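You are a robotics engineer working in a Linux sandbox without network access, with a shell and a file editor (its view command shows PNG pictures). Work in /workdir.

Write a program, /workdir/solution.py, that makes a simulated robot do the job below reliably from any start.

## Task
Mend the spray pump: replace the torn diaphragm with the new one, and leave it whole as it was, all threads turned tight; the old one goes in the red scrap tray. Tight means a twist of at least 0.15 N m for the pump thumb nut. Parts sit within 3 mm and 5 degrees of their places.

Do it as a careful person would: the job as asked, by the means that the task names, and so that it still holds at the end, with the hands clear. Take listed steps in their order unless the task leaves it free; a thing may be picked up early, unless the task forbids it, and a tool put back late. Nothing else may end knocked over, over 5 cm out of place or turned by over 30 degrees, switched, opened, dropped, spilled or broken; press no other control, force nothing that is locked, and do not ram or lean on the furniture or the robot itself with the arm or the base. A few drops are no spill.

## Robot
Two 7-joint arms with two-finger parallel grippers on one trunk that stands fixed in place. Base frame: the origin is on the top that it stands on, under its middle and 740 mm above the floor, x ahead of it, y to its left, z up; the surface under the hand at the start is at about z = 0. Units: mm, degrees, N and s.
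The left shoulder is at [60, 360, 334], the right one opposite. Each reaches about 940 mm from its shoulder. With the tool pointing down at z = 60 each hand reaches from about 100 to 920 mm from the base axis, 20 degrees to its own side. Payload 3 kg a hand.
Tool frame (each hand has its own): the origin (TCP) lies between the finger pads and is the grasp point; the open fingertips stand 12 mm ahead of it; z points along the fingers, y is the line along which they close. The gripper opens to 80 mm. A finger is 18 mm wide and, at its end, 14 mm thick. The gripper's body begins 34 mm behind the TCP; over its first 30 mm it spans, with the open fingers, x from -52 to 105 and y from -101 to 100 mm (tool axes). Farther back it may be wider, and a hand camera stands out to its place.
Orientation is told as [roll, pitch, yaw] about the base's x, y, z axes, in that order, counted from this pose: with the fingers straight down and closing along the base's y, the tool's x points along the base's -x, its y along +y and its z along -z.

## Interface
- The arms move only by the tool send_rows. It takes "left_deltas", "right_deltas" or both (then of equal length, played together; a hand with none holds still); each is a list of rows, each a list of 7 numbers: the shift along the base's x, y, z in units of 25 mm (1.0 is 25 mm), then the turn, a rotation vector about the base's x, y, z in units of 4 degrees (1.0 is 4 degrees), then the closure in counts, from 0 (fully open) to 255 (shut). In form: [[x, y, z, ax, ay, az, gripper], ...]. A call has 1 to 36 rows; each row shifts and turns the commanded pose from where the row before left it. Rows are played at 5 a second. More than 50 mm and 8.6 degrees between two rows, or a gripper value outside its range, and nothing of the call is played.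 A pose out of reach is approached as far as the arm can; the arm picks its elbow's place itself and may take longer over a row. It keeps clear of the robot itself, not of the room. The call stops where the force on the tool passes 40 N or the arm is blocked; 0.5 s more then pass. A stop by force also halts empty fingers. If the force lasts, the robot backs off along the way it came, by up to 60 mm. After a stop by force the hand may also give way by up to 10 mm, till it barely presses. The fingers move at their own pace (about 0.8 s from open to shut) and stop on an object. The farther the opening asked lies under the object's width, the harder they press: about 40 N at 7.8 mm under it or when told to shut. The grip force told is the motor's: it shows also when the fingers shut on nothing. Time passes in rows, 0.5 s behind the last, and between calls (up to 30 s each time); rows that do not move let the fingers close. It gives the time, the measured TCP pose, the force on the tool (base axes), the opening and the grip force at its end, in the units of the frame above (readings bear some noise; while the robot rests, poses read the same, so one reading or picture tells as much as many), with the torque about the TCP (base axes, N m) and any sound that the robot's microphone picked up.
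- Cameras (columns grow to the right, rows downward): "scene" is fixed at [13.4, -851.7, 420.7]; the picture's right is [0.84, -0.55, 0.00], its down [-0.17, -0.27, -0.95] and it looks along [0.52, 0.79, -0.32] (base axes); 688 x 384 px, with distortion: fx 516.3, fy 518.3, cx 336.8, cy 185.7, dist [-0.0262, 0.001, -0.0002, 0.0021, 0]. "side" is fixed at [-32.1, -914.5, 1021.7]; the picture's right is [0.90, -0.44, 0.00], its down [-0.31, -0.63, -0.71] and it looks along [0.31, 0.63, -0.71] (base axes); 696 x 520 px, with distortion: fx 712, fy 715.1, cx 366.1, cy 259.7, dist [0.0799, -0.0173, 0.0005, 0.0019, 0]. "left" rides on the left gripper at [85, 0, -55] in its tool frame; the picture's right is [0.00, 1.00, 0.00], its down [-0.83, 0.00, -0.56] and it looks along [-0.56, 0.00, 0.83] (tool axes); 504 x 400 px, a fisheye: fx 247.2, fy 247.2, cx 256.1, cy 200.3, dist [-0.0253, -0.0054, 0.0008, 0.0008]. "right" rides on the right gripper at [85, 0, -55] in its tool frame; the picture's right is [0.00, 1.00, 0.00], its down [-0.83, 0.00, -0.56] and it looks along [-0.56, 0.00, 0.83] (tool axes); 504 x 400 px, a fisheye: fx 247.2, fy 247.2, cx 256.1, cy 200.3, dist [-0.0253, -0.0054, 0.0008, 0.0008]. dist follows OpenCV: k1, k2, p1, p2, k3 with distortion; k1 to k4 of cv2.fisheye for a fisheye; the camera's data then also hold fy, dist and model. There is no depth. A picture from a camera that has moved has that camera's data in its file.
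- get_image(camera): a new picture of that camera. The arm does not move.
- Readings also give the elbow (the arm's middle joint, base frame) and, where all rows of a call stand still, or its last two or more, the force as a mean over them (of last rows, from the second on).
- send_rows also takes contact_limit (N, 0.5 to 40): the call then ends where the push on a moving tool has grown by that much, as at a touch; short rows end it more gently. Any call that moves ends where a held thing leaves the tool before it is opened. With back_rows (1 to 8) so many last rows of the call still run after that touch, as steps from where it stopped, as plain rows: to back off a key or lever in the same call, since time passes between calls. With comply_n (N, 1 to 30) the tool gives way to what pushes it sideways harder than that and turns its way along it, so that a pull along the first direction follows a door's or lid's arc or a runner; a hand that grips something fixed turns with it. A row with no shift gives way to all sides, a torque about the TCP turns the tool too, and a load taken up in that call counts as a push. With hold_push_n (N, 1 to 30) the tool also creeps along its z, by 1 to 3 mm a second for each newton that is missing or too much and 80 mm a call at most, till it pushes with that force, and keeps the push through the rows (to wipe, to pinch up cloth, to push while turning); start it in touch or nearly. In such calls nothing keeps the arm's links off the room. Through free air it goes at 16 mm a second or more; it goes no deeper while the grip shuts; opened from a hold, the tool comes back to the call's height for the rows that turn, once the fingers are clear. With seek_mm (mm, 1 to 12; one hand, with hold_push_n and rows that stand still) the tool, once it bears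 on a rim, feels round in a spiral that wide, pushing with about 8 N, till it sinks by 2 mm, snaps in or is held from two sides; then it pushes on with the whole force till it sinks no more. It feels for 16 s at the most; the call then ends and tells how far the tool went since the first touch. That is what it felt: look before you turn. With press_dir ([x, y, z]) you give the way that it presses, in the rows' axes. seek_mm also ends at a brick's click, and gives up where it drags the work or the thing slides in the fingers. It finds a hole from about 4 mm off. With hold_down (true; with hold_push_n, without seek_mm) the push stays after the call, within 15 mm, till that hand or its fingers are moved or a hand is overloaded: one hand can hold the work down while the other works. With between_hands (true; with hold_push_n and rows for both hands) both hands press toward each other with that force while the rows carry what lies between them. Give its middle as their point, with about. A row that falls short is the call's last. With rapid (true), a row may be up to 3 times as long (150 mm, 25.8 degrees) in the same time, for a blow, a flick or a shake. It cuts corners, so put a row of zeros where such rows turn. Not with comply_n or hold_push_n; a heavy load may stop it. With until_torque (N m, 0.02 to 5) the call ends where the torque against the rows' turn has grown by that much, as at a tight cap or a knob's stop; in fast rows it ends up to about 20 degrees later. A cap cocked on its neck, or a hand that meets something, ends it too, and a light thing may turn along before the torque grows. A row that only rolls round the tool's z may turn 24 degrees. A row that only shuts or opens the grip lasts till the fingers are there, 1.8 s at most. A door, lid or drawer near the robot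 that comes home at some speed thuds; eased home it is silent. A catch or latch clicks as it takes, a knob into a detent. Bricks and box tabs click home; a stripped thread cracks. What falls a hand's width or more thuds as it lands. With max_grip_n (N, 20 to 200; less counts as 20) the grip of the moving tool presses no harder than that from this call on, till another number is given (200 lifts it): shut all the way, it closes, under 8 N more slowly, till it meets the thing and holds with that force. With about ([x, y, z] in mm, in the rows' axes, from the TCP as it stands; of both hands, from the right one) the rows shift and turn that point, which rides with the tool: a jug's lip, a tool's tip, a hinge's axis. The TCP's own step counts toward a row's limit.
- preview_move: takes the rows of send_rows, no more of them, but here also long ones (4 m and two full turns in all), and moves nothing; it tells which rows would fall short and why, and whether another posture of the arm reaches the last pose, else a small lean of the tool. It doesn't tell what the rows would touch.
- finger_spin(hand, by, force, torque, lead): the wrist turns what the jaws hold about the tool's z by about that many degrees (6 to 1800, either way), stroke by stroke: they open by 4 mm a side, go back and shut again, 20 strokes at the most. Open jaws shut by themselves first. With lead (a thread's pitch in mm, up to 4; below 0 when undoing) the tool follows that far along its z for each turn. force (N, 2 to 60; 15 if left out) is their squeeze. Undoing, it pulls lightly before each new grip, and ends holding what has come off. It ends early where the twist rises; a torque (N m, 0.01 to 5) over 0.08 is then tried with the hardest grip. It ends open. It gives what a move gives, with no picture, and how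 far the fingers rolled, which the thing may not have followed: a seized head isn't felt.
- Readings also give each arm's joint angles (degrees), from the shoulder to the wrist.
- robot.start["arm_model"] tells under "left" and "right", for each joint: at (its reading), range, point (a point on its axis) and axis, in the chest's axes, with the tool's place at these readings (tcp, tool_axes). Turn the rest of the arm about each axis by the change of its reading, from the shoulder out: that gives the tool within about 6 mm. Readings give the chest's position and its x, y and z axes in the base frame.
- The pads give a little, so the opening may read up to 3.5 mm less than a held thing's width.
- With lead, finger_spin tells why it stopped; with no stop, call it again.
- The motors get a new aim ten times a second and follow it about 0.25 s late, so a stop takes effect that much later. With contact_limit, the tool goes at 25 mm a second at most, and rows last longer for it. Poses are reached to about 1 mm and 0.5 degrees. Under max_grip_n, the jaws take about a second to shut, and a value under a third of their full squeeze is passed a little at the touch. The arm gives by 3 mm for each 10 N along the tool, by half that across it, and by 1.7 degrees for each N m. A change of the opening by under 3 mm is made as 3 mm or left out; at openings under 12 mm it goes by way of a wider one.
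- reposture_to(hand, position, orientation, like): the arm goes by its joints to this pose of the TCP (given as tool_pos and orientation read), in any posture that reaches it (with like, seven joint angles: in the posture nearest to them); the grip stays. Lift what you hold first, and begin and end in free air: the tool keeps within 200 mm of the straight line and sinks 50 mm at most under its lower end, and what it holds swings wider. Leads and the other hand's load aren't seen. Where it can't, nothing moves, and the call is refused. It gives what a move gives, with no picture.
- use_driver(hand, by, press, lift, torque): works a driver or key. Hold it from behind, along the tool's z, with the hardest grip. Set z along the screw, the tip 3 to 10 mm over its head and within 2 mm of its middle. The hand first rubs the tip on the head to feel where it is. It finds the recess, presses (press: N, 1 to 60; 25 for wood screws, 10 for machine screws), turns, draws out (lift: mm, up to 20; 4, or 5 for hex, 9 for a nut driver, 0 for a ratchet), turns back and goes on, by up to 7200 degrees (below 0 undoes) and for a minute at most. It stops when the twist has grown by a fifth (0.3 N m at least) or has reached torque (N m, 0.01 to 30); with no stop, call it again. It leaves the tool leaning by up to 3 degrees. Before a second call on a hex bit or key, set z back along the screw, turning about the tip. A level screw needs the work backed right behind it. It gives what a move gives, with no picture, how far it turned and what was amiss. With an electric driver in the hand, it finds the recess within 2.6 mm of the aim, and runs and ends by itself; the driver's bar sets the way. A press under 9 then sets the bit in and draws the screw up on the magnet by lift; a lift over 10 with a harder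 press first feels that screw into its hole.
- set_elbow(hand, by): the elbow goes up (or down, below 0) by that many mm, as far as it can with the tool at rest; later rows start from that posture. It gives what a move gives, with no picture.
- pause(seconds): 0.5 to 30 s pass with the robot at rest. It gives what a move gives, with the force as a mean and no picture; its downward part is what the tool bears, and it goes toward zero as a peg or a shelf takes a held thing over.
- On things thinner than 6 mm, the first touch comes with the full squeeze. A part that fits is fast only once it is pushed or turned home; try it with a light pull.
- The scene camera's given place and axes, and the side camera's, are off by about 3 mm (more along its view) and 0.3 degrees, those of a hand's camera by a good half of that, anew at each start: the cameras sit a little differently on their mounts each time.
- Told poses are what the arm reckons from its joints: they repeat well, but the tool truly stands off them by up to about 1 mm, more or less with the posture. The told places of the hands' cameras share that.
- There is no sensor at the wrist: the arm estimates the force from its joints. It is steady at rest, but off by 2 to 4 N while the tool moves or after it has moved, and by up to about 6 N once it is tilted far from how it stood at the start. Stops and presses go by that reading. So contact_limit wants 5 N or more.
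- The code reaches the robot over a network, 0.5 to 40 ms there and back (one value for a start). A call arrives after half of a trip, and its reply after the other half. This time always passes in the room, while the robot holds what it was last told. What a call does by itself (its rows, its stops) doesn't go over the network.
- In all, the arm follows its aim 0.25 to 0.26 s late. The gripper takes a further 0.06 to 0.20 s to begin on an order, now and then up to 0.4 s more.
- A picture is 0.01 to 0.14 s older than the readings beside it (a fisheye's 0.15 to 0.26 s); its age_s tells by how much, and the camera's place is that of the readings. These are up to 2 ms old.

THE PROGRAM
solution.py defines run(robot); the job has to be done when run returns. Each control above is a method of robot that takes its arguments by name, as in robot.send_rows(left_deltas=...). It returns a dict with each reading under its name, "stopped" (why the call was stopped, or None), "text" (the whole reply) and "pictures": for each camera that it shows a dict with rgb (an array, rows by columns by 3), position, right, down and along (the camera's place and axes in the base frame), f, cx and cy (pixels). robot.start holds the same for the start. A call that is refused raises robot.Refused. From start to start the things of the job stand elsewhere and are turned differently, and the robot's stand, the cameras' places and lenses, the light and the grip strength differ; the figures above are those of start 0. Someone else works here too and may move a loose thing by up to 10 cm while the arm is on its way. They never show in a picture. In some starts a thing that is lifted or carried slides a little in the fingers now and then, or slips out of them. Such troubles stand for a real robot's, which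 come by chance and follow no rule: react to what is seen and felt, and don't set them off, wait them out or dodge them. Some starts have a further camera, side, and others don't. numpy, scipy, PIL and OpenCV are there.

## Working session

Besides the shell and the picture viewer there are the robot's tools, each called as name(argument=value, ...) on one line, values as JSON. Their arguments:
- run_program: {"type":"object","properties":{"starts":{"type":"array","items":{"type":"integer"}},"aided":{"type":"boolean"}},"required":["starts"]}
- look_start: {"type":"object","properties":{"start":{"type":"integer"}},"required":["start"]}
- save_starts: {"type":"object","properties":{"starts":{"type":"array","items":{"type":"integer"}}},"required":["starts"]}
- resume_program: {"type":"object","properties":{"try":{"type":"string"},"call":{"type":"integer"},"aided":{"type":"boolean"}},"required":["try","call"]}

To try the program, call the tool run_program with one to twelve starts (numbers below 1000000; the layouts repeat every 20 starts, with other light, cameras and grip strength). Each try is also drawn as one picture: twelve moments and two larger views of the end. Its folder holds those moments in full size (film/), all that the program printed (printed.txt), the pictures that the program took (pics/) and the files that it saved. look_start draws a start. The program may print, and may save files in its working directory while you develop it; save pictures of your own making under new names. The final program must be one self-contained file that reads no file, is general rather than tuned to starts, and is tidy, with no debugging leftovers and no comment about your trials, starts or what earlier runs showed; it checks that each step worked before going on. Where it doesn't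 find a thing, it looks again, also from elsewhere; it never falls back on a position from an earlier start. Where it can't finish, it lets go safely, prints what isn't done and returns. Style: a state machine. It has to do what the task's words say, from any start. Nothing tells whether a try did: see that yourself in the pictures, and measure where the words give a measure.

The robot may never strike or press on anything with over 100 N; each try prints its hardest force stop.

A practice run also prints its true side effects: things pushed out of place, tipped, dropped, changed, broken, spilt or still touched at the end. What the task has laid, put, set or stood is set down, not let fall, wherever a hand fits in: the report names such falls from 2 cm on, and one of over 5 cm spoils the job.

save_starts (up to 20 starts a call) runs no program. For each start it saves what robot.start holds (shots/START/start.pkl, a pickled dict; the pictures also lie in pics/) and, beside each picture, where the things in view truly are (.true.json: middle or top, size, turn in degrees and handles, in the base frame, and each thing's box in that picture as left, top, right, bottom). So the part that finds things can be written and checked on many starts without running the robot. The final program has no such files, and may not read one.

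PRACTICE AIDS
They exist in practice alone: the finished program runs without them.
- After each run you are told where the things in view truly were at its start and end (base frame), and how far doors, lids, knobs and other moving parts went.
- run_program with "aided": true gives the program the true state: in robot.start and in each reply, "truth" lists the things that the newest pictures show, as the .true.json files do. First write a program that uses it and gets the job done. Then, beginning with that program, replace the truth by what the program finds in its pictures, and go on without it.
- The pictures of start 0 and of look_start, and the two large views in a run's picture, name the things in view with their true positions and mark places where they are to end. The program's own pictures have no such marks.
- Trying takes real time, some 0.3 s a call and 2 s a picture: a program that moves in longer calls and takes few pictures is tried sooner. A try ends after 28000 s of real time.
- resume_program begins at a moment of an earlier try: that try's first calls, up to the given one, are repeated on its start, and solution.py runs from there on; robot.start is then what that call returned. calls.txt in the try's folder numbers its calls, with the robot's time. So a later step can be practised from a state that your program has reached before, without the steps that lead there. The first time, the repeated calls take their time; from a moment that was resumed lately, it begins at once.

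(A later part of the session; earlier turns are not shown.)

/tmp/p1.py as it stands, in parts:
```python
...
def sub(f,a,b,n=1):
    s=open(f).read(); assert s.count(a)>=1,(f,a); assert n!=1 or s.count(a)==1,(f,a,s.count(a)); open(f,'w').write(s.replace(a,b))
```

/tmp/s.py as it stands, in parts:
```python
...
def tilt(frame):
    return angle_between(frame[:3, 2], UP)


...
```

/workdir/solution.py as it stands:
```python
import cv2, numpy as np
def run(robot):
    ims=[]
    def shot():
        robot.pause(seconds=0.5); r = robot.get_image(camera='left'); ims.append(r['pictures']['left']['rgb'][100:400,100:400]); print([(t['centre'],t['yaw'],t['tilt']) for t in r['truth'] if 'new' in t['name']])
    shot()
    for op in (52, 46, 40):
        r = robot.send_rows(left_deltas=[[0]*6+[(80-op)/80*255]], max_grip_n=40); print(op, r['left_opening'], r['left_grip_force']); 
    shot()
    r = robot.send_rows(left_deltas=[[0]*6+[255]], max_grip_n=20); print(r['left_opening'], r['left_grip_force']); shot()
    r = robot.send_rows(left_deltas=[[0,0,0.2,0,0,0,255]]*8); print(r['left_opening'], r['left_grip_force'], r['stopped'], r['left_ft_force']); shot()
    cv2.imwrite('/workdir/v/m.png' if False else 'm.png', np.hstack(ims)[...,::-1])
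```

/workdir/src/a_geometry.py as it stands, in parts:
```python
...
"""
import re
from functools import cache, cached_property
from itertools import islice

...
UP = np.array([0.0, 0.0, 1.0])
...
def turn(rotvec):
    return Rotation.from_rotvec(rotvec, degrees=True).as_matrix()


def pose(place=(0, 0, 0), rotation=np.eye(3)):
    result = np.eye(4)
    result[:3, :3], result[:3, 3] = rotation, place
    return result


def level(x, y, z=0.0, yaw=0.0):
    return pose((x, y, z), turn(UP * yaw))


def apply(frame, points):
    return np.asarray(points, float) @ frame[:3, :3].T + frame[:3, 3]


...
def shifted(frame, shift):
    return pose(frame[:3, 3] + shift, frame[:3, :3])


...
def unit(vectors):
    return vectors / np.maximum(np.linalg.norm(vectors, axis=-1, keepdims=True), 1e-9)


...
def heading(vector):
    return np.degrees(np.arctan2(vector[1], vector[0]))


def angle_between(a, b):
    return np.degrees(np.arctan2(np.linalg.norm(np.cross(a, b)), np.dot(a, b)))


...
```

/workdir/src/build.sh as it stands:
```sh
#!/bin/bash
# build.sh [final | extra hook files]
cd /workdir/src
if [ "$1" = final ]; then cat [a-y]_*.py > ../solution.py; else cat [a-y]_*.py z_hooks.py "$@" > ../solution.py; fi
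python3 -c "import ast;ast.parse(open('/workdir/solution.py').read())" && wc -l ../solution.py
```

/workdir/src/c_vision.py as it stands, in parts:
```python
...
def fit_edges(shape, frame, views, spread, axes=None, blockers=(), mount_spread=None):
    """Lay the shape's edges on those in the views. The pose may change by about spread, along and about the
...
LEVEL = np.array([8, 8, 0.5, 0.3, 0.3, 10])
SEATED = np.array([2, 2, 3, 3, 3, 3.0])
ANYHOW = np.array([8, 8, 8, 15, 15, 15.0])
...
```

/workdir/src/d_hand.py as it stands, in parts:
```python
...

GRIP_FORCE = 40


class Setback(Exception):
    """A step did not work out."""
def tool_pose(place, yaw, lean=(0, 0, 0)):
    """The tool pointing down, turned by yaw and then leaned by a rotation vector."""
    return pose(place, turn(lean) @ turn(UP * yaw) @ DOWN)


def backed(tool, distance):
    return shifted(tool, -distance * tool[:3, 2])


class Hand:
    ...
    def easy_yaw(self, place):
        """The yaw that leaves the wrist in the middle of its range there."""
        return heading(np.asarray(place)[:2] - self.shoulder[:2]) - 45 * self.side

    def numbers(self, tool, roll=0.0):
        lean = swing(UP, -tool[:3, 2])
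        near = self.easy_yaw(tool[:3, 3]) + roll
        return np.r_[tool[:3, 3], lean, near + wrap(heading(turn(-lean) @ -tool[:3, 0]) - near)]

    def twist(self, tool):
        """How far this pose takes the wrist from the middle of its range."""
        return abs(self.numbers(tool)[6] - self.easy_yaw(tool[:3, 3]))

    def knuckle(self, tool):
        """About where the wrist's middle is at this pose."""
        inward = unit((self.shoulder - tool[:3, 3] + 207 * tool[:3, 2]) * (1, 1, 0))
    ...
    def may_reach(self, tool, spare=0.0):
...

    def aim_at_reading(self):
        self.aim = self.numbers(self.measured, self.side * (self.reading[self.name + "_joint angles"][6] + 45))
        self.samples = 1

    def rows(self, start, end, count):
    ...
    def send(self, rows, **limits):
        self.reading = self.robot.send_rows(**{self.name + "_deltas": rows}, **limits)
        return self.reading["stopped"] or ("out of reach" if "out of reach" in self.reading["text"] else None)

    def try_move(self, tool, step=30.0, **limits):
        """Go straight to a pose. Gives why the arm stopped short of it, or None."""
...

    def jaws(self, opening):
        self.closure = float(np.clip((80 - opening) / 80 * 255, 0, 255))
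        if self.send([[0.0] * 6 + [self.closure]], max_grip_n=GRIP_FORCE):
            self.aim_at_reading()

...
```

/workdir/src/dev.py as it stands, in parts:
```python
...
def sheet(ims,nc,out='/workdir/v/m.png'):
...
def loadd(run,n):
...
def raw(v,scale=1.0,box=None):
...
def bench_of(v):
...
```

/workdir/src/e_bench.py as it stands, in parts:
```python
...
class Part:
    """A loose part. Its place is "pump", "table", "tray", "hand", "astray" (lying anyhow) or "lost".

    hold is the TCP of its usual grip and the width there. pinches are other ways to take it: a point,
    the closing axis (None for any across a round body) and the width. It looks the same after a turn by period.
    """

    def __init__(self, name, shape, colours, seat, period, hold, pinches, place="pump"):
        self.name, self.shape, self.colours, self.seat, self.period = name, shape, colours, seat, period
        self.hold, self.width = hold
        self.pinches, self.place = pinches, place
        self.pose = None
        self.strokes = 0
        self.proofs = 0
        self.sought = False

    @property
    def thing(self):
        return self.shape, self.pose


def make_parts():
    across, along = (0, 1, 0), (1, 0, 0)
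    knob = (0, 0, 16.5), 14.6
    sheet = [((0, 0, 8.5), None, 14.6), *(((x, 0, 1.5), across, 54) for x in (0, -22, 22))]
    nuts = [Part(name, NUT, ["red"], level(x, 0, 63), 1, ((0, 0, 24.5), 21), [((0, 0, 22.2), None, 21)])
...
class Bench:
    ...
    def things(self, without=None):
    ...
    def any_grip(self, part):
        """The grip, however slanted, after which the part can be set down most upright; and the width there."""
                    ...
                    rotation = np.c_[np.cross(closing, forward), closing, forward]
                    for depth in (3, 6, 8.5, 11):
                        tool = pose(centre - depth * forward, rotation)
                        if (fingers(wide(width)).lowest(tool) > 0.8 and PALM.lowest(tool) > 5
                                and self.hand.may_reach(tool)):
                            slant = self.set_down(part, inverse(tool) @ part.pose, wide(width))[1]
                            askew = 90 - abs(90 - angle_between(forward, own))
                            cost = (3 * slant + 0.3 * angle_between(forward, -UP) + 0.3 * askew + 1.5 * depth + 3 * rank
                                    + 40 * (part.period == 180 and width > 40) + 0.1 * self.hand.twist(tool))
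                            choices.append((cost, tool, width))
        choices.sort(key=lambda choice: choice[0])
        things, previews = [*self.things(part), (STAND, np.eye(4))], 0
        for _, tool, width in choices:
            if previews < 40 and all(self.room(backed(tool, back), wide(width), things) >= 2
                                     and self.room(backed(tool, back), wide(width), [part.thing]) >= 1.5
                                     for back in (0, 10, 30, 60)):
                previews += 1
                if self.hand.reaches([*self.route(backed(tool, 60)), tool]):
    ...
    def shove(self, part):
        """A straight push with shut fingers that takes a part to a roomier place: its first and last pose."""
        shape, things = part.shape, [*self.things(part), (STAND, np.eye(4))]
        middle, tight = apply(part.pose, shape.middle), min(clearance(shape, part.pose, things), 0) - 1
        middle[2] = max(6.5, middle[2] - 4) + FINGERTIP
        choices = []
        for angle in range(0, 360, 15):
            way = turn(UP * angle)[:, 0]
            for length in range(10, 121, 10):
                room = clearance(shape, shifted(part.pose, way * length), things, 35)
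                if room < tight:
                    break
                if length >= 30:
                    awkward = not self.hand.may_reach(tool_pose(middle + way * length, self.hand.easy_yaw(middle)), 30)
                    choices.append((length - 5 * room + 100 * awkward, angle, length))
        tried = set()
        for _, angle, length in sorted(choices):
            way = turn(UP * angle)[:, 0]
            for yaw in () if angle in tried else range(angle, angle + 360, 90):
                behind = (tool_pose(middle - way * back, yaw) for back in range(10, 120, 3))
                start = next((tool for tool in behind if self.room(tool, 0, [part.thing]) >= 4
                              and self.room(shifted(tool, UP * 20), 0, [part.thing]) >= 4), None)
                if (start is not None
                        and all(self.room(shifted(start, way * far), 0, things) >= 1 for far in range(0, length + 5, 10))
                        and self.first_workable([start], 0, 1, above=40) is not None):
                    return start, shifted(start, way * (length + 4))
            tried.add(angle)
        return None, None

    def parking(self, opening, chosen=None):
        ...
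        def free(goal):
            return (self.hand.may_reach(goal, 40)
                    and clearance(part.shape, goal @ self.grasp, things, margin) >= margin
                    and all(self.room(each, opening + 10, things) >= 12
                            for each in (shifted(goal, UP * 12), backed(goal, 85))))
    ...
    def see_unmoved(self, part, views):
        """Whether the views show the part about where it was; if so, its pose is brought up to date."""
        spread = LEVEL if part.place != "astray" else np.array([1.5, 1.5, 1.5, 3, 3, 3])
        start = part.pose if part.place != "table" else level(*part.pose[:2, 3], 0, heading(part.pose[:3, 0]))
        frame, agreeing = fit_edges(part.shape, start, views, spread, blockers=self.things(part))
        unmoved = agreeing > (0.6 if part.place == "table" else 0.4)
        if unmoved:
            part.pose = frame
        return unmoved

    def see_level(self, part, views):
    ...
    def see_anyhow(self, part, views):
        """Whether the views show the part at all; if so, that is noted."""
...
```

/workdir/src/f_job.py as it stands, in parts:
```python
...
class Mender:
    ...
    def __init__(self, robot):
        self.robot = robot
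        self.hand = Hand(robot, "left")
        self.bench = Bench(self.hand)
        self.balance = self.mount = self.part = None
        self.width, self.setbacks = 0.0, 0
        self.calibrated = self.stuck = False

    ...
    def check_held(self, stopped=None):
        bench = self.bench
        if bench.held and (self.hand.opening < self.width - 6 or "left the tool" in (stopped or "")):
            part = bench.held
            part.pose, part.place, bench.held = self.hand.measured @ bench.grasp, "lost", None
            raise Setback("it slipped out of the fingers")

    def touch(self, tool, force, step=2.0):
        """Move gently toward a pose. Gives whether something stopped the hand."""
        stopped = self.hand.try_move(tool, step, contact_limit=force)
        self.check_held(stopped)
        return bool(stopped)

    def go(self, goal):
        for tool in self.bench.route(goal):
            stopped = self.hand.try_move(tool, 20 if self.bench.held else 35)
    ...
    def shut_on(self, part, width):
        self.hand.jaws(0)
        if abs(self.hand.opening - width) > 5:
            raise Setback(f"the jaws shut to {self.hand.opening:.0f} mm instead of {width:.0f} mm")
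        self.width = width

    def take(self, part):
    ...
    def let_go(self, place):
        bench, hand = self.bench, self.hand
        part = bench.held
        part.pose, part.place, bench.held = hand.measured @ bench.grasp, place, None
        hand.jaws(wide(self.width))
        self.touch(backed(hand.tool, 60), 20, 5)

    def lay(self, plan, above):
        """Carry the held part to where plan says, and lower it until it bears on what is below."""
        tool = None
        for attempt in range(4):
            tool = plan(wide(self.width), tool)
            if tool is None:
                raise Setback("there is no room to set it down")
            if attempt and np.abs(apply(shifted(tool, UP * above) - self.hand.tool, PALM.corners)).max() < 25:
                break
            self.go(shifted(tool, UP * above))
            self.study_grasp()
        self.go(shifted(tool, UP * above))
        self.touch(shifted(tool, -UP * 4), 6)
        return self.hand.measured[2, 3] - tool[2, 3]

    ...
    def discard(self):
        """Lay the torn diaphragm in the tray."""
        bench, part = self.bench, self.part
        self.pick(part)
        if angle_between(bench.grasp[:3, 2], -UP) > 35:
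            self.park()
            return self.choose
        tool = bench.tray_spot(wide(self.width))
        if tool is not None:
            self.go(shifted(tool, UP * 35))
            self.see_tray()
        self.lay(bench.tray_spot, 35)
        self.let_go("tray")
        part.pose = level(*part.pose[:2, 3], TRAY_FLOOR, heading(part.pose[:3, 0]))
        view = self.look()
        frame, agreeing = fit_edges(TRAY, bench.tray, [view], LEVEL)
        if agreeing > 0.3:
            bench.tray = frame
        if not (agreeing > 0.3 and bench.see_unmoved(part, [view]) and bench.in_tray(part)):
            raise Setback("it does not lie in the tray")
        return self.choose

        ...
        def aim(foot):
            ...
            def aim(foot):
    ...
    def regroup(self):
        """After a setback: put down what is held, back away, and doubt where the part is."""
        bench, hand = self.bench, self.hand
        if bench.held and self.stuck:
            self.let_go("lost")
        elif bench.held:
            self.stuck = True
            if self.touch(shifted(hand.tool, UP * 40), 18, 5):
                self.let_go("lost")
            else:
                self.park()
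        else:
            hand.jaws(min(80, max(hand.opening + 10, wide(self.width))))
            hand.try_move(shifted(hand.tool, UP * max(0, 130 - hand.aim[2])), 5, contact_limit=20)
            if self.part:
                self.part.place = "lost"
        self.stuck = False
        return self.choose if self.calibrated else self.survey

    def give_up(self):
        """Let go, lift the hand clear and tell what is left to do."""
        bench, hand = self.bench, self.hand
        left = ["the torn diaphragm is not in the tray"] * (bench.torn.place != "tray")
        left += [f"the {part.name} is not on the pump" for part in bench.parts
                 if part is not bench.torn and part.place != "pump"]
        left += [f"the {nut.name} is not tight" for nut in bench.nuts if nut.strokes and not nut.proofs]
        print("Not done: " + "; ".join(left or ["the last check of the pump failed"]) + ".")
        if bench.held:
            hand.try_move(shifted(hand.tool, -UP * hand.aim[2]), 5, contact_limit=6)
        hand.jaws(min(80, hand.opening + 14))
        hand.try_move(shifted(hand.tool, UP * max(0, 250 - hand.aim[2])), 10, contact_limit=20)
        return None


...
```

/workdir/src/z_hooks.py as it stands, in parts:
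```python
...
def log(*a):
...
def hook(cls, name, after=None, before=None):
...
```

```bash
cd /workdir/src; cat > /tmp/e8.py <<'EOF'
exec(open('/tmp/p1.py').read())
sub('d_hand.py', '''    def aim_at_reading(self):
        self.aim = self.numbers(self.measured, self.side * (self.reading[self.name + "_joint angles"][6] + 45))
''', '''    def may_overturn(self, tool):
        """Whether the tool leans and points nearly along the forearm, where the wrist is apt to turn over."""
        reach = self.knuckle(tool) - self.shoulder
        span = np.linalg.norm(reach)
        forearm = np.arcsin(reach[2] / span) - np.arccos(min(1, (span ** 2 + FOREARM ** 2 - UPPER_ARM ** 2)
                                                             / (2 * FOREARM * span)))
        pitch = np.arctan2(tool[2, 2], tool[:3, 2] @ unit(reach * (1, 1, 0)))
        return angle_between(tool[:3, 2], -UP) > 10 and np.degrees(forearm - pitch) < 30

    def aim_at_reading(self):
        self.aim = self.numbers(self.measured, self.side * (self.joints[6] + 45))
''')
sub('d_hand.py', '''GRIP_FORCE = 40
''', '''GRIP_FORCE, SOFT_GRIP_FORCE = 40, 20
UPPER_ARM, FOREARM = 327, 393
''')
sub('d_hand.py', '''    @property
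    def tool(self):
        return self.frame(self.aim)
''', '''    @property
    def joints(self):
        return self.reading[self.name + "_joint angles"]

    @property
    def tool(self):
        return self.frame(self.aim)
''')
sub('d_hand.py', '''    def jaws(self, opening):
        self.closure = float(np.clip((80 - opening) / 80 * 255, 0, 255))
        if self.send([[0.0] * 6 + [self.closure]], max_grip_n=GRIP_FORCE):
''', '''    def unwind(self):
        """If the wrist has turned over, work the hand up into free air and bring the arm back to its usual posture."""
        for _ in range(6):
            if abs(self.joints[4]) < 100:
                return
            outward = unit((self.aim[:3] - self.shoulder) * (1, 1, 0))
            for change in (np.r_[UP * 30, 0, 0, 0, 0], np.r_[0, 0, 0, 0, 0, 0, -0.6 * self.side * (self.joints[6] + 45)],
                           np.r_[UP * 10, np.cross(outward, UP) * 12, 0]):
                self.send(self.rows(self.aim, self.aim + change, 4 + int(abs(change[6]) / 8)))
                self.aim_at_reading()
            if self.aim[2] > 145:
                place = np.r_[self.aim[:2], max(self.aim[2], 300)]
                with suppress(self.robot.Refused):
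                    self.reading = self.robot.reposture_to(
                        hand=self.name, position=place.tolist(), orientation=[0, 0, float(self.easy_yaw(place))],
                        like=[-float(heading(outward)), 0, 0, 130, 0, 50, -45])
                    self.aim_at_reading()

    def jaws(self, opening, force=GRIP_FORCE):
        self.closure = float(np.clip((80 - opening) / 80 * 255, 0, 255))
        if self.send([[0.0] * 6 + [self.closure]], max_grip_n=force):
''')
sub('a_geometry.py', '''import re
''', '''import re
from contextlib import suppress
''')
sub('a_geometry.py', 'from itertools import islice', 'from itertools import islice, product')
sub('e_bench.py', '''                                    + 40 * (part.period == 180 and width > 40) + 0.1 * self.hand.twist(tool))
''', '''                                    + 40 * part.squashes(width) + 30 * self.hand.may_overturn(tool)
                                    + 0.1 * self.hand.twist(tool))
''')
sub('e_bench.py', '''        return self.shape, self.pose

''', '''        return self.shape, self.pose

    def squashes(self, width):
        """Whether a grip of this width takes a rubber diaphragm edge to edge."""
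        return self.shape in (NEW, TORN) and width > 40

''')
sub('e_bench.py', '''            return (self.hand.may_reach(goal, 40)
''', '''            return (self.hand.may_reach(goal, 40) and not self.hand.may_overturn(goal)
''')
sub('e_bench.py', '''        middle[2] = max(6.5, middle[2] - 4) + FINGERTIP
        choices = []
''', '''        shares = np.array([(0, 0, 0), (0.35, 0, 0), (-0.35, 0, 0), (0, 0.35, 0), (0, -0.35, 0)])
        targets = apply(part.pose, shape.middle + shares * (shape.high - shape.low))
        targets[:, 2] = np.maximum(6.5, targets[:, 2] - 4) + FINGERTIP
        choices = {}
''')
sub('e_bench.py', '''                    choices.append((length - 5 * room + 100 * awkward, angle, length))
        tried = set()
        for _, angle, length in sorted(choices):
            way = turn(UP * angle)[:, 0]
            for yaw in () if angle in tried else range(angle, angle + 360, 90):
                behind = (tool_pose(middle - way * back, yaw) for back in range(10, 120, 3))
''', '''                    choice = length - 5 * room + 100 * awkward, angle, length
                    choices[angle] = min(choices.get(angle, choice), choice)
        for target, (_, angle, length) in product(targets, sorted(choices.values())):
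            way = turn(UP * angle)[:, 0]
            for yaw in range(angle, angle + 360, 90):
                behind = (tool_pose(target - way * back, yaw) for back in range(10, 120, 3))
''')
sub('e_bench.py', '''            tried.add(angle)
''', '')
sub('e_bench.py', '''        spread = LEVEL if part.place != "astray" else np.array([1.5, 1.5, 1.5, 3, 3, 3])
        start = part.pose if part.place != "table" else level(*part.pose[:2, 3], 0, heading(part.pose[:3, 0]))
        frame, agreeing = fit_edges(part.shape, start, views, spread, blockers=self.things(part))
        unmoved = agreeing > (0.6 if part.place == "table" else 0.4)
        if unmoved:
            part.pose = frame
        return unmoved
''', '''        flat = level(*part.pose[:2, 3], 0, heading(part.pose[:3, 0]))
        trials = dict(table=[(flat, LEVEL, 0.6), (part.pose, SLIGHT, 0.7)], tray=[(part.pose, LEVEL, 0.4)],
                      astray=[(part.pose, SLIGHT, 0.4)])
        for start, spread, enough in trials[part.place]:
            frame, agreeing = fit_edges(part.shape, start, views, spread, blockers=self.things(part))
            if agreeing > enough:
                part.pose = frame
                return True
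        return False
''')
sub('c_vision.py', '''SEATED = np''', '''SLIGHT = np.array([1.5, 1.5, 1.5, 3, 3, 3])
SEATED = np''')
sub('f_job.py', '''        self.width, self.setbacks = 0.0, 0
''', '''        self.width = self.grip_opening = 0.0
        self.setbacks = 0
''')
sub('f_job.py', 'self.hand.opening < self.width - 6', 'self.hand.opening < self.grip_opening - 6')
sub('f_job.py', '''        self.check_held(stopped)
        return bool(stopped)
''', '''        self.check_held(stopped)
        if stopped == OUT_OF_REACH:
            raise Setback("the arm stopped: " + stopped)
        return bool(stopped)
''')
sub('d_hand.py', '''("out of reach" if "out of reach" in self.reading["text"] else None)''', '''(OUT_OF_REACH if OUT_OF_REACH in self.reading["text"] else None)''')
sub('d_hand.py', '''UPPER_ARM, FOREARM = 327, 393
''', '''UPPER_ARM, FOREARM = 327, 393
OUT_OF_REACH = "out of reach"
''')
sub('f_job.py', '''        self.hand.jaws(0)
        if abs(self.hand.opening - width) > 5:
            raise Setback(f"the jaws shut to {self.hand.opening:.0f} mm instead of {width:.0f} mm")
        self.width = width
''', '''        soft = part.squashes(width)
        self.hand.jaws(0, SOFT_GRIP_FORCE if soft else GRIP_FORCE)
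        self.width, self.grip_opening = width, self.hand.opening
        if not (0.45 * width if soft else width - 5) < self.grip_opening < width + 5:
            raise Setback(f"the jaws shut to {self.grip_opening:.0f} mm instead of {width:.0f} mm")
''')
sub('f_job.py', '''        self.touch(backed(hand.tool, 60), 20, 5)

    def lay''', '''        hand.try_move(backed(hand.tool, 60), 5, contact_limit=20)

    def lay''')
sub('f_job.py', '''-UP) > 35:
''', '''-UP) > 15:
''')
sub('f_job.py', '''        bench = self.bench
        stack = [*bench.nuts, bench.head, bench.valve]
''', '''        self.hand.unwind()
        bench = self.bench
        stack = [*bench.nuts, bench.head, bench.valve]
''')
sub('f_job.py', '''        if bench.held and self.stuck:
            self.let_go("lost")
        elif bench.held:
            self.stuck = True
            if self.touch''', '''        if bench.held and self.stuck:
            self.put_down_here()
        elif bench.held:
            self.stuck = True
            hand.unwind()
            if self.touch''')
sub('f_job.py', '''    def lay(self, plan, above):''', '''    def put_down_here(self):
        self.hand.try_move(shifted(self.hand.tool, -UP * self.hand.aim[2]), 5, contact_limit=6)
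        self.let_go("lost")

    def lay(self, plan, above):''')
sub('f_job.py', '''            hand.try_move(shifted(hand.tool, -UP * hand.aim[2]), 5, contact_limit=6)
        hand.jaws(min(80, hand.opening + 14))
''', '''            self.put_down_here()
        hand.jaws(min(80, hand.opening + 14))
''')
EOF
python3 /tmp/e8.py; ./build.sh; cat dev.py t6.py; ls ../runs/024_start23/*.pkl | sed -n 44,50p
```

```text
1773 ../solution.py
import glob,pickle,os,sys
H=os.path.dirname(os.path.abspath(__file__))
for f in sorted(glob.glob(H+'/[a-y]_*.py')): exec(compile(open(f).read(),f,'exec'))
np.set_printoptions(precision=2,suppress=True,linewidth=200)
def loadv(f,balance=None,mount=None):
    p,pos,R,op,tr=pickle.load(open(f,'rb'));v=View(p,pose(pos,R),op,balance,mount);v.truth=tr;v.name=os.path.basename(f)[:-4];return v
def tags(run,t): return sorted(glob.glob('/workdir/runs/%s/*%s.pkl'%(run,t)))
def draw(v,items,scale=3,box=None,reach=4,blockers=()):
    im=(255*(np.clip(v.rgb,0,255)/255)**0.6).astype(np.uint8)[...,::-1]
    im=cv2.resize(im,None,fx=scale,fy=scale,interpolation=cv2.INTER_CUBIC);al=[]
    for sh,T in items:
        pts,n,px,k=edge_matches(sh,T,v,reach,[b for b in items if b[0] is not sh or b[1] is not T]+list(blockers))
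        for a in px: cv2.circle(im,tuple(np.round((a+.5)*scale-.5).astype(int)),1,(255,0,255),-1)
        for a in v.project(apply(T,pts)): cv2.circle(im,tuple(np.round((a+.5)*scale-.5).astype(int)),1,(0,255,0),-1)
        al.append(v.project(apply(T,sh.corners)))
    if box is None:
        al=np.vstack(al);box=[*np.maximum(al.min(0)-12,0),*(al.max(0)+12)]
    x0,y0,x1,y1=[int(b*scale) for b in box];im=im[y0:y1,x0:x1].copy()
    if im.size==0: im=np.zeros((20,20,3),np.uint8)
    cv2.putText(im,v.name,(3,14),0,0.5,(0,255,255));return im
def sheet(ims,nc,out='/workdir/v/m.png'):
    rows=[]
    for i in range(0,len(ims),nc):
        r=ims[i:i+nc];h=max(a.shape[0] for a in r);rows.append(np.hstack([cv2.copyMakeBorder(a,0,h-a.shape[0],0,2,0) for a in r]))
    w=max(r.shape[1] for r in rows);cv2.imwrite(out,np.vstack([cv2.copyMakeBorder(r,0,2,0,w-r.shape[1],0) for r in rows]))
def loadd(run,n):
    f=glob.glob('/workdir/runs/%s/%03d_*.pkl'%(run,n))[0];d=pickle.load(open(f,'rb'))
    v=View(d['pic'],d['tool'],d['opening'],d['balance'],d['mount']);v.name=os.path.basename(f)[:-4];v.d=d;return v
def raw(v,scale=1.0,box=None):
    im=(255*(np.clip(v.rgb,0,255)/255)**0.7).astype(np.uint8)[...,::-1]
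    if box: im=im[box[1]:box[3],box[0]:box[2]]
    im=cv2.resize(im,None,fx=scale,fy=scale,interpolation=cv2.INTER_CUBIC);cv2.putText(im,v.name,(3,14),0,0.5,(0,255,255));return im
class FakeHand(Hand):
    def __init__(self,tool):
        self.name,self.side='left',1;self.shoulder=np.array([60.,360,334]);self.reading={'left_opening':80.};self.closure=0;self.aim=self.numbers(tool)
    def reaches(self,tools): return True
def bench_of(v):
    d=v.d;b=Bench(FakeHand(v.tool));b.pump,b.tray,b.leaflet=d['pump'],d['tray'],d['leaflet']
    for p,(pl,T) in zip(b.parts,d['parts']): p.place,p.pose=pl,T
    b.grasp=d['grasp'];b.held=None if d['held'] is None else b.parts[d['held']];return b
import sys,time
from dev import *
run=sys.argv[1];k=int(sys.argv[2]);vs=[loadd(run,int(n)) for n in sys.argv[3:]]
b=bench_of(vs[-1]);p=b.parts[k];p.place='lost'
t=time.time();r=b.see_anyhow(p,vs);fr=p.pose
print(p.name,r,p.place,'t %.1f'%(time.time()-t),'ag %.2f'%fit_edges(p.shape,fr,vs,ANYHOW/10,blockers=b.things(p))[1],'q %.2f'%b.matcher(p,vs).quality(fr),apply(fr,p.shape.middle),'%.0f %.0f'%(heading(fr[:3,0]),tilt(fr)))
if r and os.environ.get('D'): sheet([draw(v,[(p.shape,fr)],3,blockers=b.things(p)) for v in vs],3)
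../runs/024_start23/044_set_aside.pkl
../runs/024_start23/045_find.pkl
../runs/024_start23/046_find.pkl
../runs/024_start23/047_find.pkl
../runs/024_start23/048_find.pkl
../runs/024_start23/049_find.pkl
../runs/024_start23/050_find.pkl
```

```bash
cd /workdir/src; python3 - <<'EOF'
from dev import *
import time
vs=[loadd('024_start23',n) for n in (48,49,50)]
b=bench_of(vs[-1]);p=b.new;p.place='lost';print(b.see_anyhow(p,vs),p.place,apply(p.pose,p.shape.middle),tilt(p.pose))
t=time.time();r=b.any_grip(p);print(r[0],time.time()-t)
t=time.time();r=b.shove(p);print(None if r[0] is None else (b.hand.numbers(r[0]),r[1][:3,3]),time.time()-t)
h=b.hand
for T in (tool_pose((280.7,72.6,30.3),-98,(-31.6,4.8,0)),tool_pose((453,23,18),-140,(22,-27,0)),tool_pose((260,280,30),-60,(5,17,0))): print(h.may_overturn(T))
sheet([raw(v,1) for v in vs],3)
EOF
```

```text
True astray [ 265.7  -190.17   41.04] 48.63055311988206
None 2.6769068241119385
(array([ 237.17, -136.95,   71.41,    0.  ,   -0.  ,    0.  ,  -60.  ]), array([ 264.17, -183.72,   71.41])) 0.820819616317749
True
True
True
```

View /workdir/v/m.png

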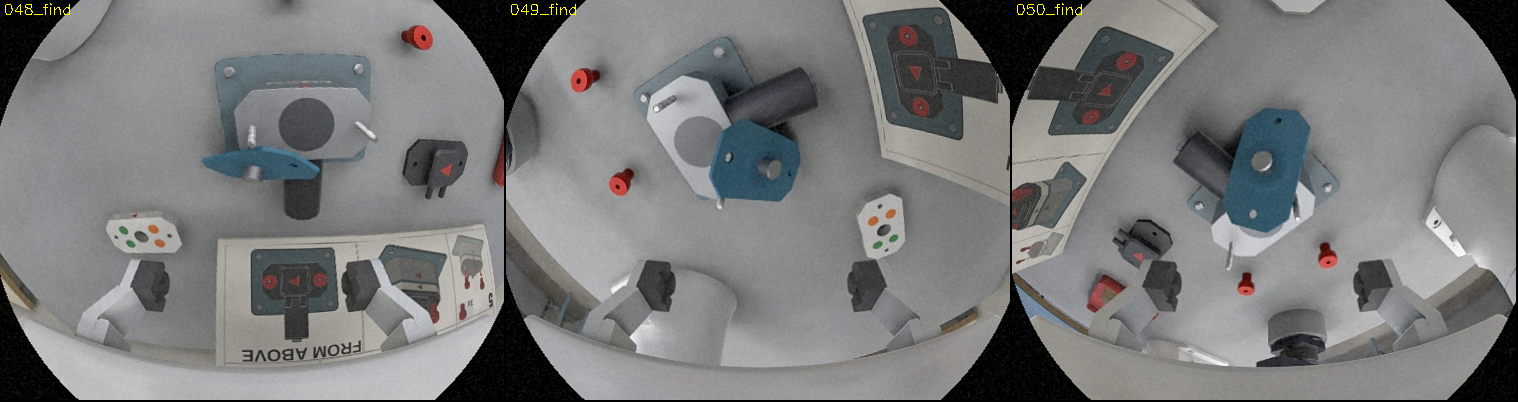

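```bash
cd /workdir/src; cat >> z_hooks.py <<'EOF'
hook(Hand, 'unwind', before=lambda h: abs(h.joints[4]) >= 100 and log('  !! unwind', h.joints), after=lambda r, h: abs(h.joints[4]) >= 100 and log('  !! unwind failed', h.joints))
hook(Bench, 'shove', lambda r, b, p: log('  !! shove', None if r[0] is None else (b.hand.numbers(r[0]), r[1][:3, 3])))
import builtins, collections, traceback
SAID = collections.Counter()
def print(*a, **k):
    if 'file' in k: return builtins.print(*a, **k)
    e = __import__('sys').exc_info()[1]
    if e is not None and not isinstance(e, Setback):
        log('!! EXC', traceback.format_exc()); builtins.print('EXC', repr(e))
    SAID[a[0]] += 1
    if SAID[a[0]] <= 1 or SAID[a[0]] % 10 == 0: builtins.print(*a, '' if SAID[a[0]] == 1 else 'x%d' % SAID[a[0]], **k)
EOF
sed -i '$d' x_drop.txt; tail -2 x_drop.txt; ./build.sh x_drop.txt
```

```text
    log('  !! truth', [(t.get('centre'), t.get('yaw'), t.get('tilt')) for t in tr if key in t['name']], '| seen', apply(m.part.pose, m.part.shape.middle), m.part.place)
hook(Mender, 'search_round', lambda r, m, *a: _truth(r, m))
1811 ../solution.py
```

run_program(starts=[19,23,17,18,26,28,29,31], aided=true)

```text
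start 19: the program ran to its end; ended at 891 s after 647 calls; force stops 0; side effects: none; picture: runs/032_start19/film.png
truly, at the start (base frame, mm): new diaphragm middle [430.0, -296.0, 7.0], turned -152.0 degrees; valve plate middle [280.0, -50.0, 51.0], turned -90.0 degrees; pump head middle [286.0, -50.0, 67.0], turned -90.0 degrees; pump thumb nut middle [280.0, -12.0, 76.0], turned -90.0 degrees; pump thumb nut middle [280.0, -88.0, 76.0], turned -90.0 degrees; torn diaphragm middle [280.0, -50.0, 48.0], turned -90.0 degrees; red scrap tray top [300.0, 330.0, 4.0], turned -90.0 degrees; pump leaflet middle [656.0, -10.0, 133.0], turned -91.0 degrees; scrap tray middle [300.0, 330.0, 11.0], turned -90.0 degrees
truly, at the end (base frame, mm): new diaphragm middle [280.0, -50.0, 48.0], turned -90.0 degrees; valve plate middle [281.0, -50.0, 51.0], turned -90.0 degrees; pump head middle [286.0, -50.0, 67.0], turned -90.0 degrees; pump thumb nut middle [280.0, -12.0, 76.0], turned 145.0 degrees; pump thumb nut middle [280.0, -88.0, 76.0], turned 166.0 degrees; torn diaphragm middle [316.0, 330.0, 11.0], turned -90.0 degrees; red scrap tray top [303.0, 330.0, 4.0], turned -90.0 degrees; pump leaflet middle [656.0, -10.0, 133.0], turned -91.0 degrees
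unscrew, inlet thumb nut: it slipped out of the fingers 
unscrew, outlet thumb nut: it slipped out of the fingers 
set_aside, pump head: it slipped out of the fingers 
fit, new diaphragm: it slipped out of the fingers 
The pump is mended and the torn diaphragm lies in the tray.

start 23: the program ran to its end; ended at 849 s after 702 calls; force stops 0; side effects: none; picture: runs/032_start23/film.png
truly, at the start (base frame, mm): new diaphragm middle [250.0, -388.0, 7.0], turned 64.0 degrees; valve plate middle [230.0, -150.0, 51.0], turned -90.0 degrees; pump head middle [237.0, -150.0, 67.0], turned -90.0 degrees; pump thumb nut middle [230.0, -112.0, 76.0], turned -90.0 degrees; pump thumb nut middle [230.0, -188.0, 76.0], turned -90.0 degrees; torn diaphragm middle [230.0, -150.0, 48.0], turned -90.0 degrees; red scrap tray top [250.0, 230.0, 4.0], turned -90.0 degrees; pump leaflet middle [477.0, -38.0, 133.0], turned -95.0 degrees
truly, at the end (base frame, mm): new diaphragm middle [230.0, -150.0, 48.0], turned 90.0 degrees; valve plate middle [229.0, -151.0, 51.0], turned -90.0 degrees; pump head middle [236.0, -150.0, 67.0], turned -90.0 degrees; pump thumb nut middle [230.0, -112.0, 76.0], turned 111.0 degrees; pump thumb nut middle [230.0, -188.0, 76.0], turned 130.0 degrees; torn diaphragm middle [264.0, 212.0, 11.0], turned -89.0 degrees; red scrap tray top [251.0, 229.0, 4.0], turned -90.0 degrees; pump leaflet middle [477.0, -38.0, 133.0], turned -95.0 degrees
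The pump is mended and the torn diaphragm lies in the tray.

start 17: the program ran to its end; ended at 297 s after 1003 calls; force stops 0; side effects: none; picture: runs/032_start17/film.png
truly, at the start (base frame, mm): new diaphragm middle [287.0, -358.0, 7.0], turned 44.0 degrees; valve plate middle [330.0, -200.0, 51.0], turned -90.0 degrees; pump head middle [336.0, -200.0, 67.0], turned -90.0 degrees; pump thumb nut middle [330.0, -162.0, 76.0], turned -90.0 degrees; pump thumb nut middle [330.0, -238.0, 76.0], turned -90.0 degrees; torn diaphragm middle [330.0, -200.0, 48.0], turned -90.0 degrees; red scrap tray top [350.0, 180.0, 4.0], turned -90.0 degrees; pump leaflet middle [639.0, -113.0, 133.0], turned -90.0 degrees; scrap tray middle [350.0, 180.0, 11.0], turned -90.0 degrees
truly, at the end (base frame, mm): new diaphragm middle [287.0, -358.0, 7.0], turned 44.0 degrees; valve plate middle [330.0, -200.0, 51.0], turned -90.0 degrees; pump head middle [336.0, -200.0, 67.0], turned -90.0 degrees; pump thumb nut middle [225.0, -186.0, 14.0], turned 119.0 degrees; pump thumb nut middle [330.0, -238.0, 76.0], turned -90.0 degrees; torn diaphragm middle [330.0, -200.0, 49.0], turned -90.0 degrees; red scrap tray top [350.0, 180.0, 4.0], turned -90.0 degrees; scrap tray middle [350.0, 180.0, 11.0], turned -90.0 degrees; pump leaflet middle [639.0, -113.0, 133.0], turned -90.0 degrees
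unscrew, inlet thumb nut: it slipped out of the fingers 
unscrew, outlet thumb nut: the arm stopped: out of reach 
find, outlet thumb nut: the arm stopped: out of reach 
find, outlet thumb nut: the arm stopped: out of reach x10
find, outlet thumb nut: the arm stopped: out of reach x20
find, outlet thumb nut: the arm stopped: out of reach x30
Not done: the torn diaphragm is not in the tray; the inlet thumb nut is not on the pump; the outlet thumb nut is not on the pump; the new diaphragm is not on the pump; the inlet thumb nut is not tight.

start 18: the program ran to its end; ended at 1213 s after 1045 calls; force stops 0; side effects: none; picture: runs/032_start18/film.png
truly, at the start (base frame, mm): new diaphragm middle [294.0, -244.0, 7.0], turned -70.0 degrees; valve plate middle [230.0, -100.0, 51.0], turned -90.0 degrees; pump head middle [237.0, -100.0, 67.0], turned -90.0 degrees; pump thumb nut middle [230.0, -62.0, 76.0], turned -90.0 degrees; pump thumb nut middle [230.0, -138.0, 76.0], turned -90.0 degrees; torn diaphragm middle [230.0, -100.0, 48.0], turned -90.0 degrees; red scrap tray top [250.0, 280.0, 4.0], turned -90.0 degrees; pump leaflet middle [560.0, -155.0, 133.0], turned -75.0 degrees
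truly, at the end (base frame, mm): new diaphragm middle [230.0, -101.0, 48.0], turned -90.0 degrees; valve plate middle [230.0, -101.0, 51.0], turned -90.0 degrees; pump head middle [236.0, -100.0, 67.0], turned -90.0 degrees; pump thumb nut middle [183.0, -86.0, 10.0], turned 93.0 degrees; pump thumb nut middle [320.0, -10.0, 14.0], turned -35.0 degrees; torn diaphragm middle [265.0, 278.0, 11.0], turned -87.0 degrees; red scrap tray top [254.0, 279.0, 4.0], turned -90.0 degrees; pump leaflet middle [560.0, -155.0, 133.0], turned -75.0 degrees; scrap tray middle [254.0, 279.0, 11.0], turned -90.0 degrees
set_aside, pump head: it slipped out of the fingers 
set_aside, valve plate: it slipped out of the fingers 
screw_on, inlet thumb nut: it slipped out of the fingers 
set_aside, inlet thumb nut: there was no way to take hold of it 
set_aside, inlet thumb nut: there was no way to take hold of it x10
set_aside, inlet thumb nut: there was no way to take hold of it x20
set_aside, inlet thumb nut: there was no way to take hold of it x30
Not done: the inlet thumb nut is not on the pump; the outlet thumb nut is not on the pump; the outlet thumb nut is not tight.

start 26: the program ran to its end; ended at 1248 s after 936 calls; force stops 0; side effects: none; picture: runs/032_start26/film.png
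truly, at the start (base frame, mm): new diaphragm middle [282.0, -297.0, 7.0], turned 52.0 degrees; valve plate middle [330.0, -100.0, 51.0], turned -90.0 degrees; pump head middle [337.0, -100.0, 67.0], turned -90.0 degrees; pump thumb nut middle [330.0, -62.0, 76.0], turned -90.0 degrees; pump thumb nut middle [330.0, -138.0, 76.0], turned -90.0 degrees; torn diaphragm middle [330.0, -100.0, 48.0], turned -90.0 degrees; red scrap tray top [350.0, 280.0, 4.0], turned -90.0 degrees; pump leaflet middle [569.0, -177.0, 133.0], turned -100.0 degrees; scrap tray middle [350.0, 280.0, 11.0], turned -90.0 degrees
truly, at the end (base frame, mm): new diaphragm middle [330.0, -99.0, 48.0], turned 90.0 degrees; valve plate middle [329.0, -100.0, 51.0], turned -90.0 degrees; pump head middle [336.0, -101.0, 67.0], turned -90.0 degrees; pump thumb nut middle [330.0, -62.0, 76.0], turned -13.0 degrees; pump thumb nut middle [330.0, -138.0, 76.0], turned 6.0 degrees; torn diaphragm middle [351.0, 279.0, 11.0], turned -90.0 degrees; red scrap tray top [350.0, 280.0, 4.0], turned -90.0 degrees; pump leaflet middle [569.0, -177.0, 133.0], turned -100.0 degrees
discard, torn diaphragm: it slipped out of the fingers 
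screw_on, outlet thumb nut: it slipped out of the fingers 
set_aside, outlet thumb nut: it slipped out of the fingers 
The pump is mended and the torn diaphragm lies in the tray.

start 28: the program ran to its end; ended at 1251 s after 998 calls; force stops 0; side effects: none; picture: runs/032_start28/film.png
truly, at the start (base frame, mm): new diaphragm middle [246.0, -440.0, 7.0], turned -169.0 degrees; valve plate middle [330.0, -200.0, 51.0], turned -90.0 degrees; pump head middle [337.0, -200.0, 67.0], turned -90.0 degrees; pump thumb nut middle [330.0, -162.0, 76.0], turned -90.0 degrees; pump thumb nut middle [330.0, -238.0, 76.0], turned -90.0 degrees; torn diaphragm middle [330.0, -200.0, 48.0], turned -90.0 degrees; red scrap tray top [350.0, 180.0, 4.0], turned -90.0 degrees; pump leaflet middle [545.0, -218.0, 133.0], turned -98.0 degrees; scrap tray middle [350.0, 180.0, 11.0], turned -90.0 degrees
truly, at the end (base frame, mm): new diaphragm middle [330.0, -200.0, 49.0], turned -90.0 degrees; valve plate middle [61.0, -145.0, 6.0], turned -101.0 degrees; pump head middle [380.0, -106.0, 12.0], turned -57.0 degrees; pump thumb nut middle [225.0, -185.0, 14.0], turned 123.0 degrees; pump thumb nut middle [255.0, -95.0, 14.0], turned 61.0 degrees; torn diaphragm middle [351.0, 180.0, 11.0], turned -90.0 degrees; red scrap tray top [350.0, 180.0, 4.0], turned -90.0 degrees; scrap tray middle [350.0, 180.0, 11.0], turned -90.0 degrees; pump leaflet middle [545.0, -218.0, 133.0], turned -98.0 degrees
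set_aside, pump head: it slipped out of the fingers 
fit, new diaphragm: the arm stopped: out of reach 
fit, valve plate: it is not where it was 
fit, valve plate: there was no way to take hold of it 
fit, valve plate: there was no way to take hold of it x10
fit, valve plate: there was no way to take hold of it x20
fit, valve plate: there was no way to take hold of it x30
Not done: the inlet thumb nut is not on the pump; the outlet thumb nut is not on the pump; the pump head is not on the pump; the valve plate is not on the pump; the inlet thumb nut is not tight; the outlet thumb nut is not tight.

start 29: the program ran to its end; ended at 940 s after 789 calls; force stops 0; side effects: none; picture: runs/032_start29/film.png
truly, at the start (base frame, mm): new diaphragm middle [253.0, -253.0, 7.0], turned 64.0 degrees; valve plate middle [230.0, -100.0, 51.0], turned -90.0 degrees; pump head middle [237.0, -100.0, 67.0], turned -90.0 degrees; pump thumb nut middle [230.0, -62.0, 76.0], turned -90.0 degrees; pump thumb nut middle [230.0, -138.0, 76.0], turned -90.0 degrees; torn diaphragm middle [230.0, -100.0, 48.0], turned -90.0 degrees; red scrap tray top [250.0, 280.0, 4.0], turned -90.0 degrees; pump leaflet middle [559.0, 17.0, 133.0], turned -88.0 degrees
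truly, at the end (base frame, mm): new diaphragm middle [253.0, -253.0, 7.0], turned 64.0 degrees; valve plate middle [230.0, -100.0, 51.0], turned -90.0 degrees; pump head middle [236.0, -100.0, 67.0], turned -90.0 degrees; pump thumb nut middle [122.0, -102.0, 10.0], turned -61.0 degrees; pump thumb nut middle [230.0, -138.0, 76.0], turned -90.0 degrees; torn diaphragm middle [230.0, -100.0, 49.0], turned -90.0 degrees; red scrap tray top [250.0, 280.0, 4.0], turned -90.0 degrees; pump leaflet middle [559.0, 17.0, 133.0], turned -88.0 degrees; scrap tray middle [250.0, 280.0, 11.0], turned -90.0 degrees
unscrew, inlet thumb nut: it slipped out of the fingers 
set_aside, inlet thumb nut: there was no way to take hold of it 
set_aside, inlet thumb nut: there was no way to take hold of it x10
set_aside, inlet thumb nut: there was no way to take hold of it x20
set_aside, inlet thumb nut: there was no way to take hold of it x30
Not done: the torn diaphragm is not in the tray; the inlet thumb nut is not on the pump; the new diaphragm is not on the pump; the inlet thumb nut is not tight.

start 31: the program ran to its end; ended at 1114 s after 879 calls; force stops 0; side effects: none; picture: runs/032_start31/film.png
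truly, at the start (base frame, mm): new diaphragm middle [314.0, -284.0, 7.0], turned 157.0 degrees; valve plate middle [230.0, -150.0, 51.0], turned -90.0 degrees; pump head middle [236.0, -150.0, 67.0], turned -90.0 degrees; pump thumb nut middle [230.0, -112.0, 76.0], turned -90.0 degrees; pump thumb nut middle [230.0, -188.0, 76.0], turned -90.0 degrees; torn diaphragm middle [230.0, -150.0, 48.0], turned -90.0 degrees; red scrap tray top [250.0, 230.0, 4.0], turned -90.0 degrees; pump leaflet middle [572.0, -144.0, 133.0], turned -91.0 degrees
truly, at the end (base frame, mm): new diaphragm middle [314.0, -284.0, 7.0], turned 157.0 degrees; valve plate middle [230.0, -150.0, 51.0], turned -90.0 degrees; pump head middle [236.0, -150.0, 67.0], turned -90.0 degrees; pump thumb nut middle [320.0, -61.0, 14.0], turned 26.0 degrees; pump thumb nut middle [95.0, -196.0, 10.0], turned -118.0 degrees; torn diaphragm middle [230.0, -150.0, 48.0], turned -90.0 degrees; red scrap tray top [250.0, 230.0, 4.0], turned -90.0 degrees; pump leaflet middle [572.0, -144.0, 133.0], turned -91.0 degrees; scrap tray middle [250.0, 230.0, 11.0], turned -90.0 degrees
unscrew, outlet thumb nut: it slipped out of the fingers 
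set_aside, outlet thumb nut: the arm stopped: out of reach 
set_aside, outlet thumb nut: there was no way to take hold of it 
set_aside, outlet thumb nut: there was no way to take hold of it x10
set_aside, outlet thumb nut: there was no way to take hold of it x20
set_aside, outlet thumb nut: there was no way to take hold of it x30
Not done: the torn diaphragm is not in the tray; the inlet thumb nut is not on the pump; the outlet thumb nut is not on the pump; the new diaphragm is not on the pump; the inlet thumb nut is not tight; the outlet thumb nut is not tight.
```

```bash
cd /workdir/runs; for s in 17 28 31; do echo "-- $s"; grep -n -m1 "out of reach" -B12 -A6 032_start$s/log.txt | cut -c1-190; done
```

```text
-- 17
21-  127.9   !! truth [([283.0, -180.0, 18.0], 86.0, 0), ([330.0, -238.0, 76.0], -90.0, 0)] | seen [ 282.6 -179.8   17.6] astray
22-  127.9 == set_aside inlet thumb nut astray
23-  127.9   any_grip (array([ 281.9, -179.7,   29.2,   -0.3,  -10. ,    0. , -179.6]), 21, 'slant', 0)
24-  135.6   #13 see_unmoved inlet thumb nut True ag 1.00 astray [ 283.  -179.7    4.1] yaw 146.5 tilt 1.7
25-  135.6   any_grip (array([ 281.8, -179.6,   29.2,   -1. ,  -10. ,    0. , -185.7]), 21, 'slant', 0)
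26-  141.1   touch 9 False [ 280.7 -179.5   29.3] short 1.2 F [0.0, -1.0, 0.0]
27-  145.9   touch 18 False [ 282.3 -179.5  104.3] short 0.5 F [-2.6, -2.2, -2.4]
28-  146.9   #14 grasp True ag 0.79 [-4.  -0.1 24.6] up [ 10.2  -0.1 -56.4] yaw 27.7 op 21.1
29-  146.9   parking [ 224.3 -185.1   24.9    4.8   -9.1    0.  -152.9]
30-  150.8   #15 grasp True ag 0.81 [-3.9 -0.1 24.5] up [ 10.3  -0.1 -56.4] yaw 27.8 op 21.1
31-  150.8   parking [ 224.2 -185.2   24.9    4.8   -9.2    0.  -152.8]
32-  154.8   touch 6 True [ 224.2 -185.6   25.1] short 4.3 F [-1.5, -1.2, 0.1]
33:  158.4   !! stop out of reach [ 215.9 -189.6   75.7]
34-  159.4   #16 see_unmoved inlet thumb nut True ag 0.90 table [ 224.2 -185.6   -0.1] yaw -178.7 tilt 0.0
35-  159.4 == unscrew outlet thumb nut pump
36-  161.2   !! stop out of reach [ 215.7 -189.6   75.6]
37-  161.2 !! SETBACK the arm stopped: out of reach
38-  161.2 == regroup outlet thumb nut pump
39-  162.8   !! stop out of reach [ 215.7 -189.6   75.6]
-- 28
58-  312.8   touch 9 False [ 329.6 -199.5   58. ] short 0.7 F [-1.3, 1.1, 0.1]
59-  316.3   touch 18 False [ 329.6 -199.8   95.4] short 0.4 F [-0.3, -0.3, -0.6]
60-  317.3   #26 grasp True ag 0.85 [-0.1 -0.  15.9] up [  0.3  -0.2 -57.3] yaw -0.1 op 14.6
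61-  317.3   tray_spot [351.9 177.   19.4  -0.5   0.4   0.  -90.3]
62-  325.0   #27 tray [350.2 180.3   0. ] yaw -89.8 tilt 0.0 ag 0.93
63-  325.0   tray_spot [350.3 180.4  19.9   0.3   0.2  -0.  -90. ]
64-  326.8   #28 grasp True ag 0.86 [ 0.1 -0.1 16.3] up [  0.4  -0.4 -57.3] yaw -4.7 op 14.6
65-  326.8   tray_spot [350.4 180.1  20.3   0.4   0.3  -0.  -94.5]
66-  332.4   touch 6 True [350.4 179.9  20.8] short 4.5 F [-1.3, 0.1, -0.1]
67-  337.4   #29 see_unmoved torn diaphragm True ag 0.95 tray [350.5 179.1   3.9] yaw -89.6 tilt 0.0
68-  337.4 == fit new diaphragm table
69-  337.4   any_grip (array([ 249.9, -437.2,   18.9,  -12.1,    8.8,    0. , -125.8]), 14.6, 'slant', 0)
70:  344.5   !! stop out of reach [ 263.8 -390.9  101.8]
71-  344.5 !! SETBACK the arm stopped: out of reach
72-  344.5 == regroup new diaphragm table
73-  347.4 == find new diaphragm lost
74-  360.7   #32 see_seated new diaphragm False ag 0.11 lost [ 0.3 -0.2  1.8 -0.3  1.1 -0.8]
75-  360.7   #32 see_level new diaphragm True ag 0.95 table [ 246.  -439.     0.7] yaw -169.0 tilt 0.1
76-  360.7   #32 see_anyhow new diaphragm True ag 0.95 table [ 246.  -439.     0.7] yaw -169.0 tilt 0.1
-- 31
28-  216.0 == regroup outlet thumb nut lost
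29-  218.5 == find outlet thumb nut lost
30-  227.6   #16 see_seated outlet thumb nut False ag 0.00 lost [0. 0. 0. 0. 0. 0.]
31-  227.6   #16 see_anyhow outlet thumb nut True ag 0.28 astray [ 129.1 -167.7   11. ] yaw -58.1 tilt 89.9
32-  227.6   !! truth [([320.0, -61.0, 14.0], 26.0, 0), ([117.0, -175.0, 10.0], -58.0, 90)] | seen [ 117.7 -174.9   11. ] astray
33-  249.7   #21 see_seated outlet thumb nut False ag 0.04 lost [ 0.6  0.1  1.6 -0.2  0.8 -0. ]
34-  249.7   #21 see_anyhow outlet thumb nut True ag 0.26 astray [ 128.8 -167.8   11. ] yaw 122.8 tilt 90.3
35-  249.7   !! truth [([320.0, -61.0, 14.0], 26.0, 0), ([117.0, -175.0, 10.0], -58.0, 90)] | seen [ 117.4 -175.1   10.9] astray
36-  249.7 == set_aside outlet thumb nut astray
37-  249.7   any_grip None
38-  249.7   !! shove (array([ 134.4, -145.6,   19.4,    0. ,   -0. ,    0. ,  -30. ]), array([ 117.4, -175.1,   19.4]))
39-  264.2   touch 9 False [ 133.9 -145.5   19.7] short 0.6 F [1.3, 1.4, 1.3]
40:  266.3   !! stop out of reach [ 122.  -165.9   19.6]
41-  266.3 !! SETBACK the arm stopped: out of reach
42-  266.3 == regroup outlet thumb nut astray
43-  272.6 == find outlet thumb nut lost
44-  287.4   #24 see_seated outlet thumb nut False ag 0.05 lost [-1.2  0.  -2.8  0.  -1.2 -0. ]
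45-  287.4   #24 see_anyhow outlet thumb nut True ag 0.35 astray [ 106.9 -202.3   12. ] yaw -115.7 tilt 92.4
46-  287.4   !! truth [([320.0, -61.0, 14.0], 26.0, 0), ([95.0, -196.0, 10.0], -118.0, 90)] | seen [  94.9 -196.    11.4] astray
```

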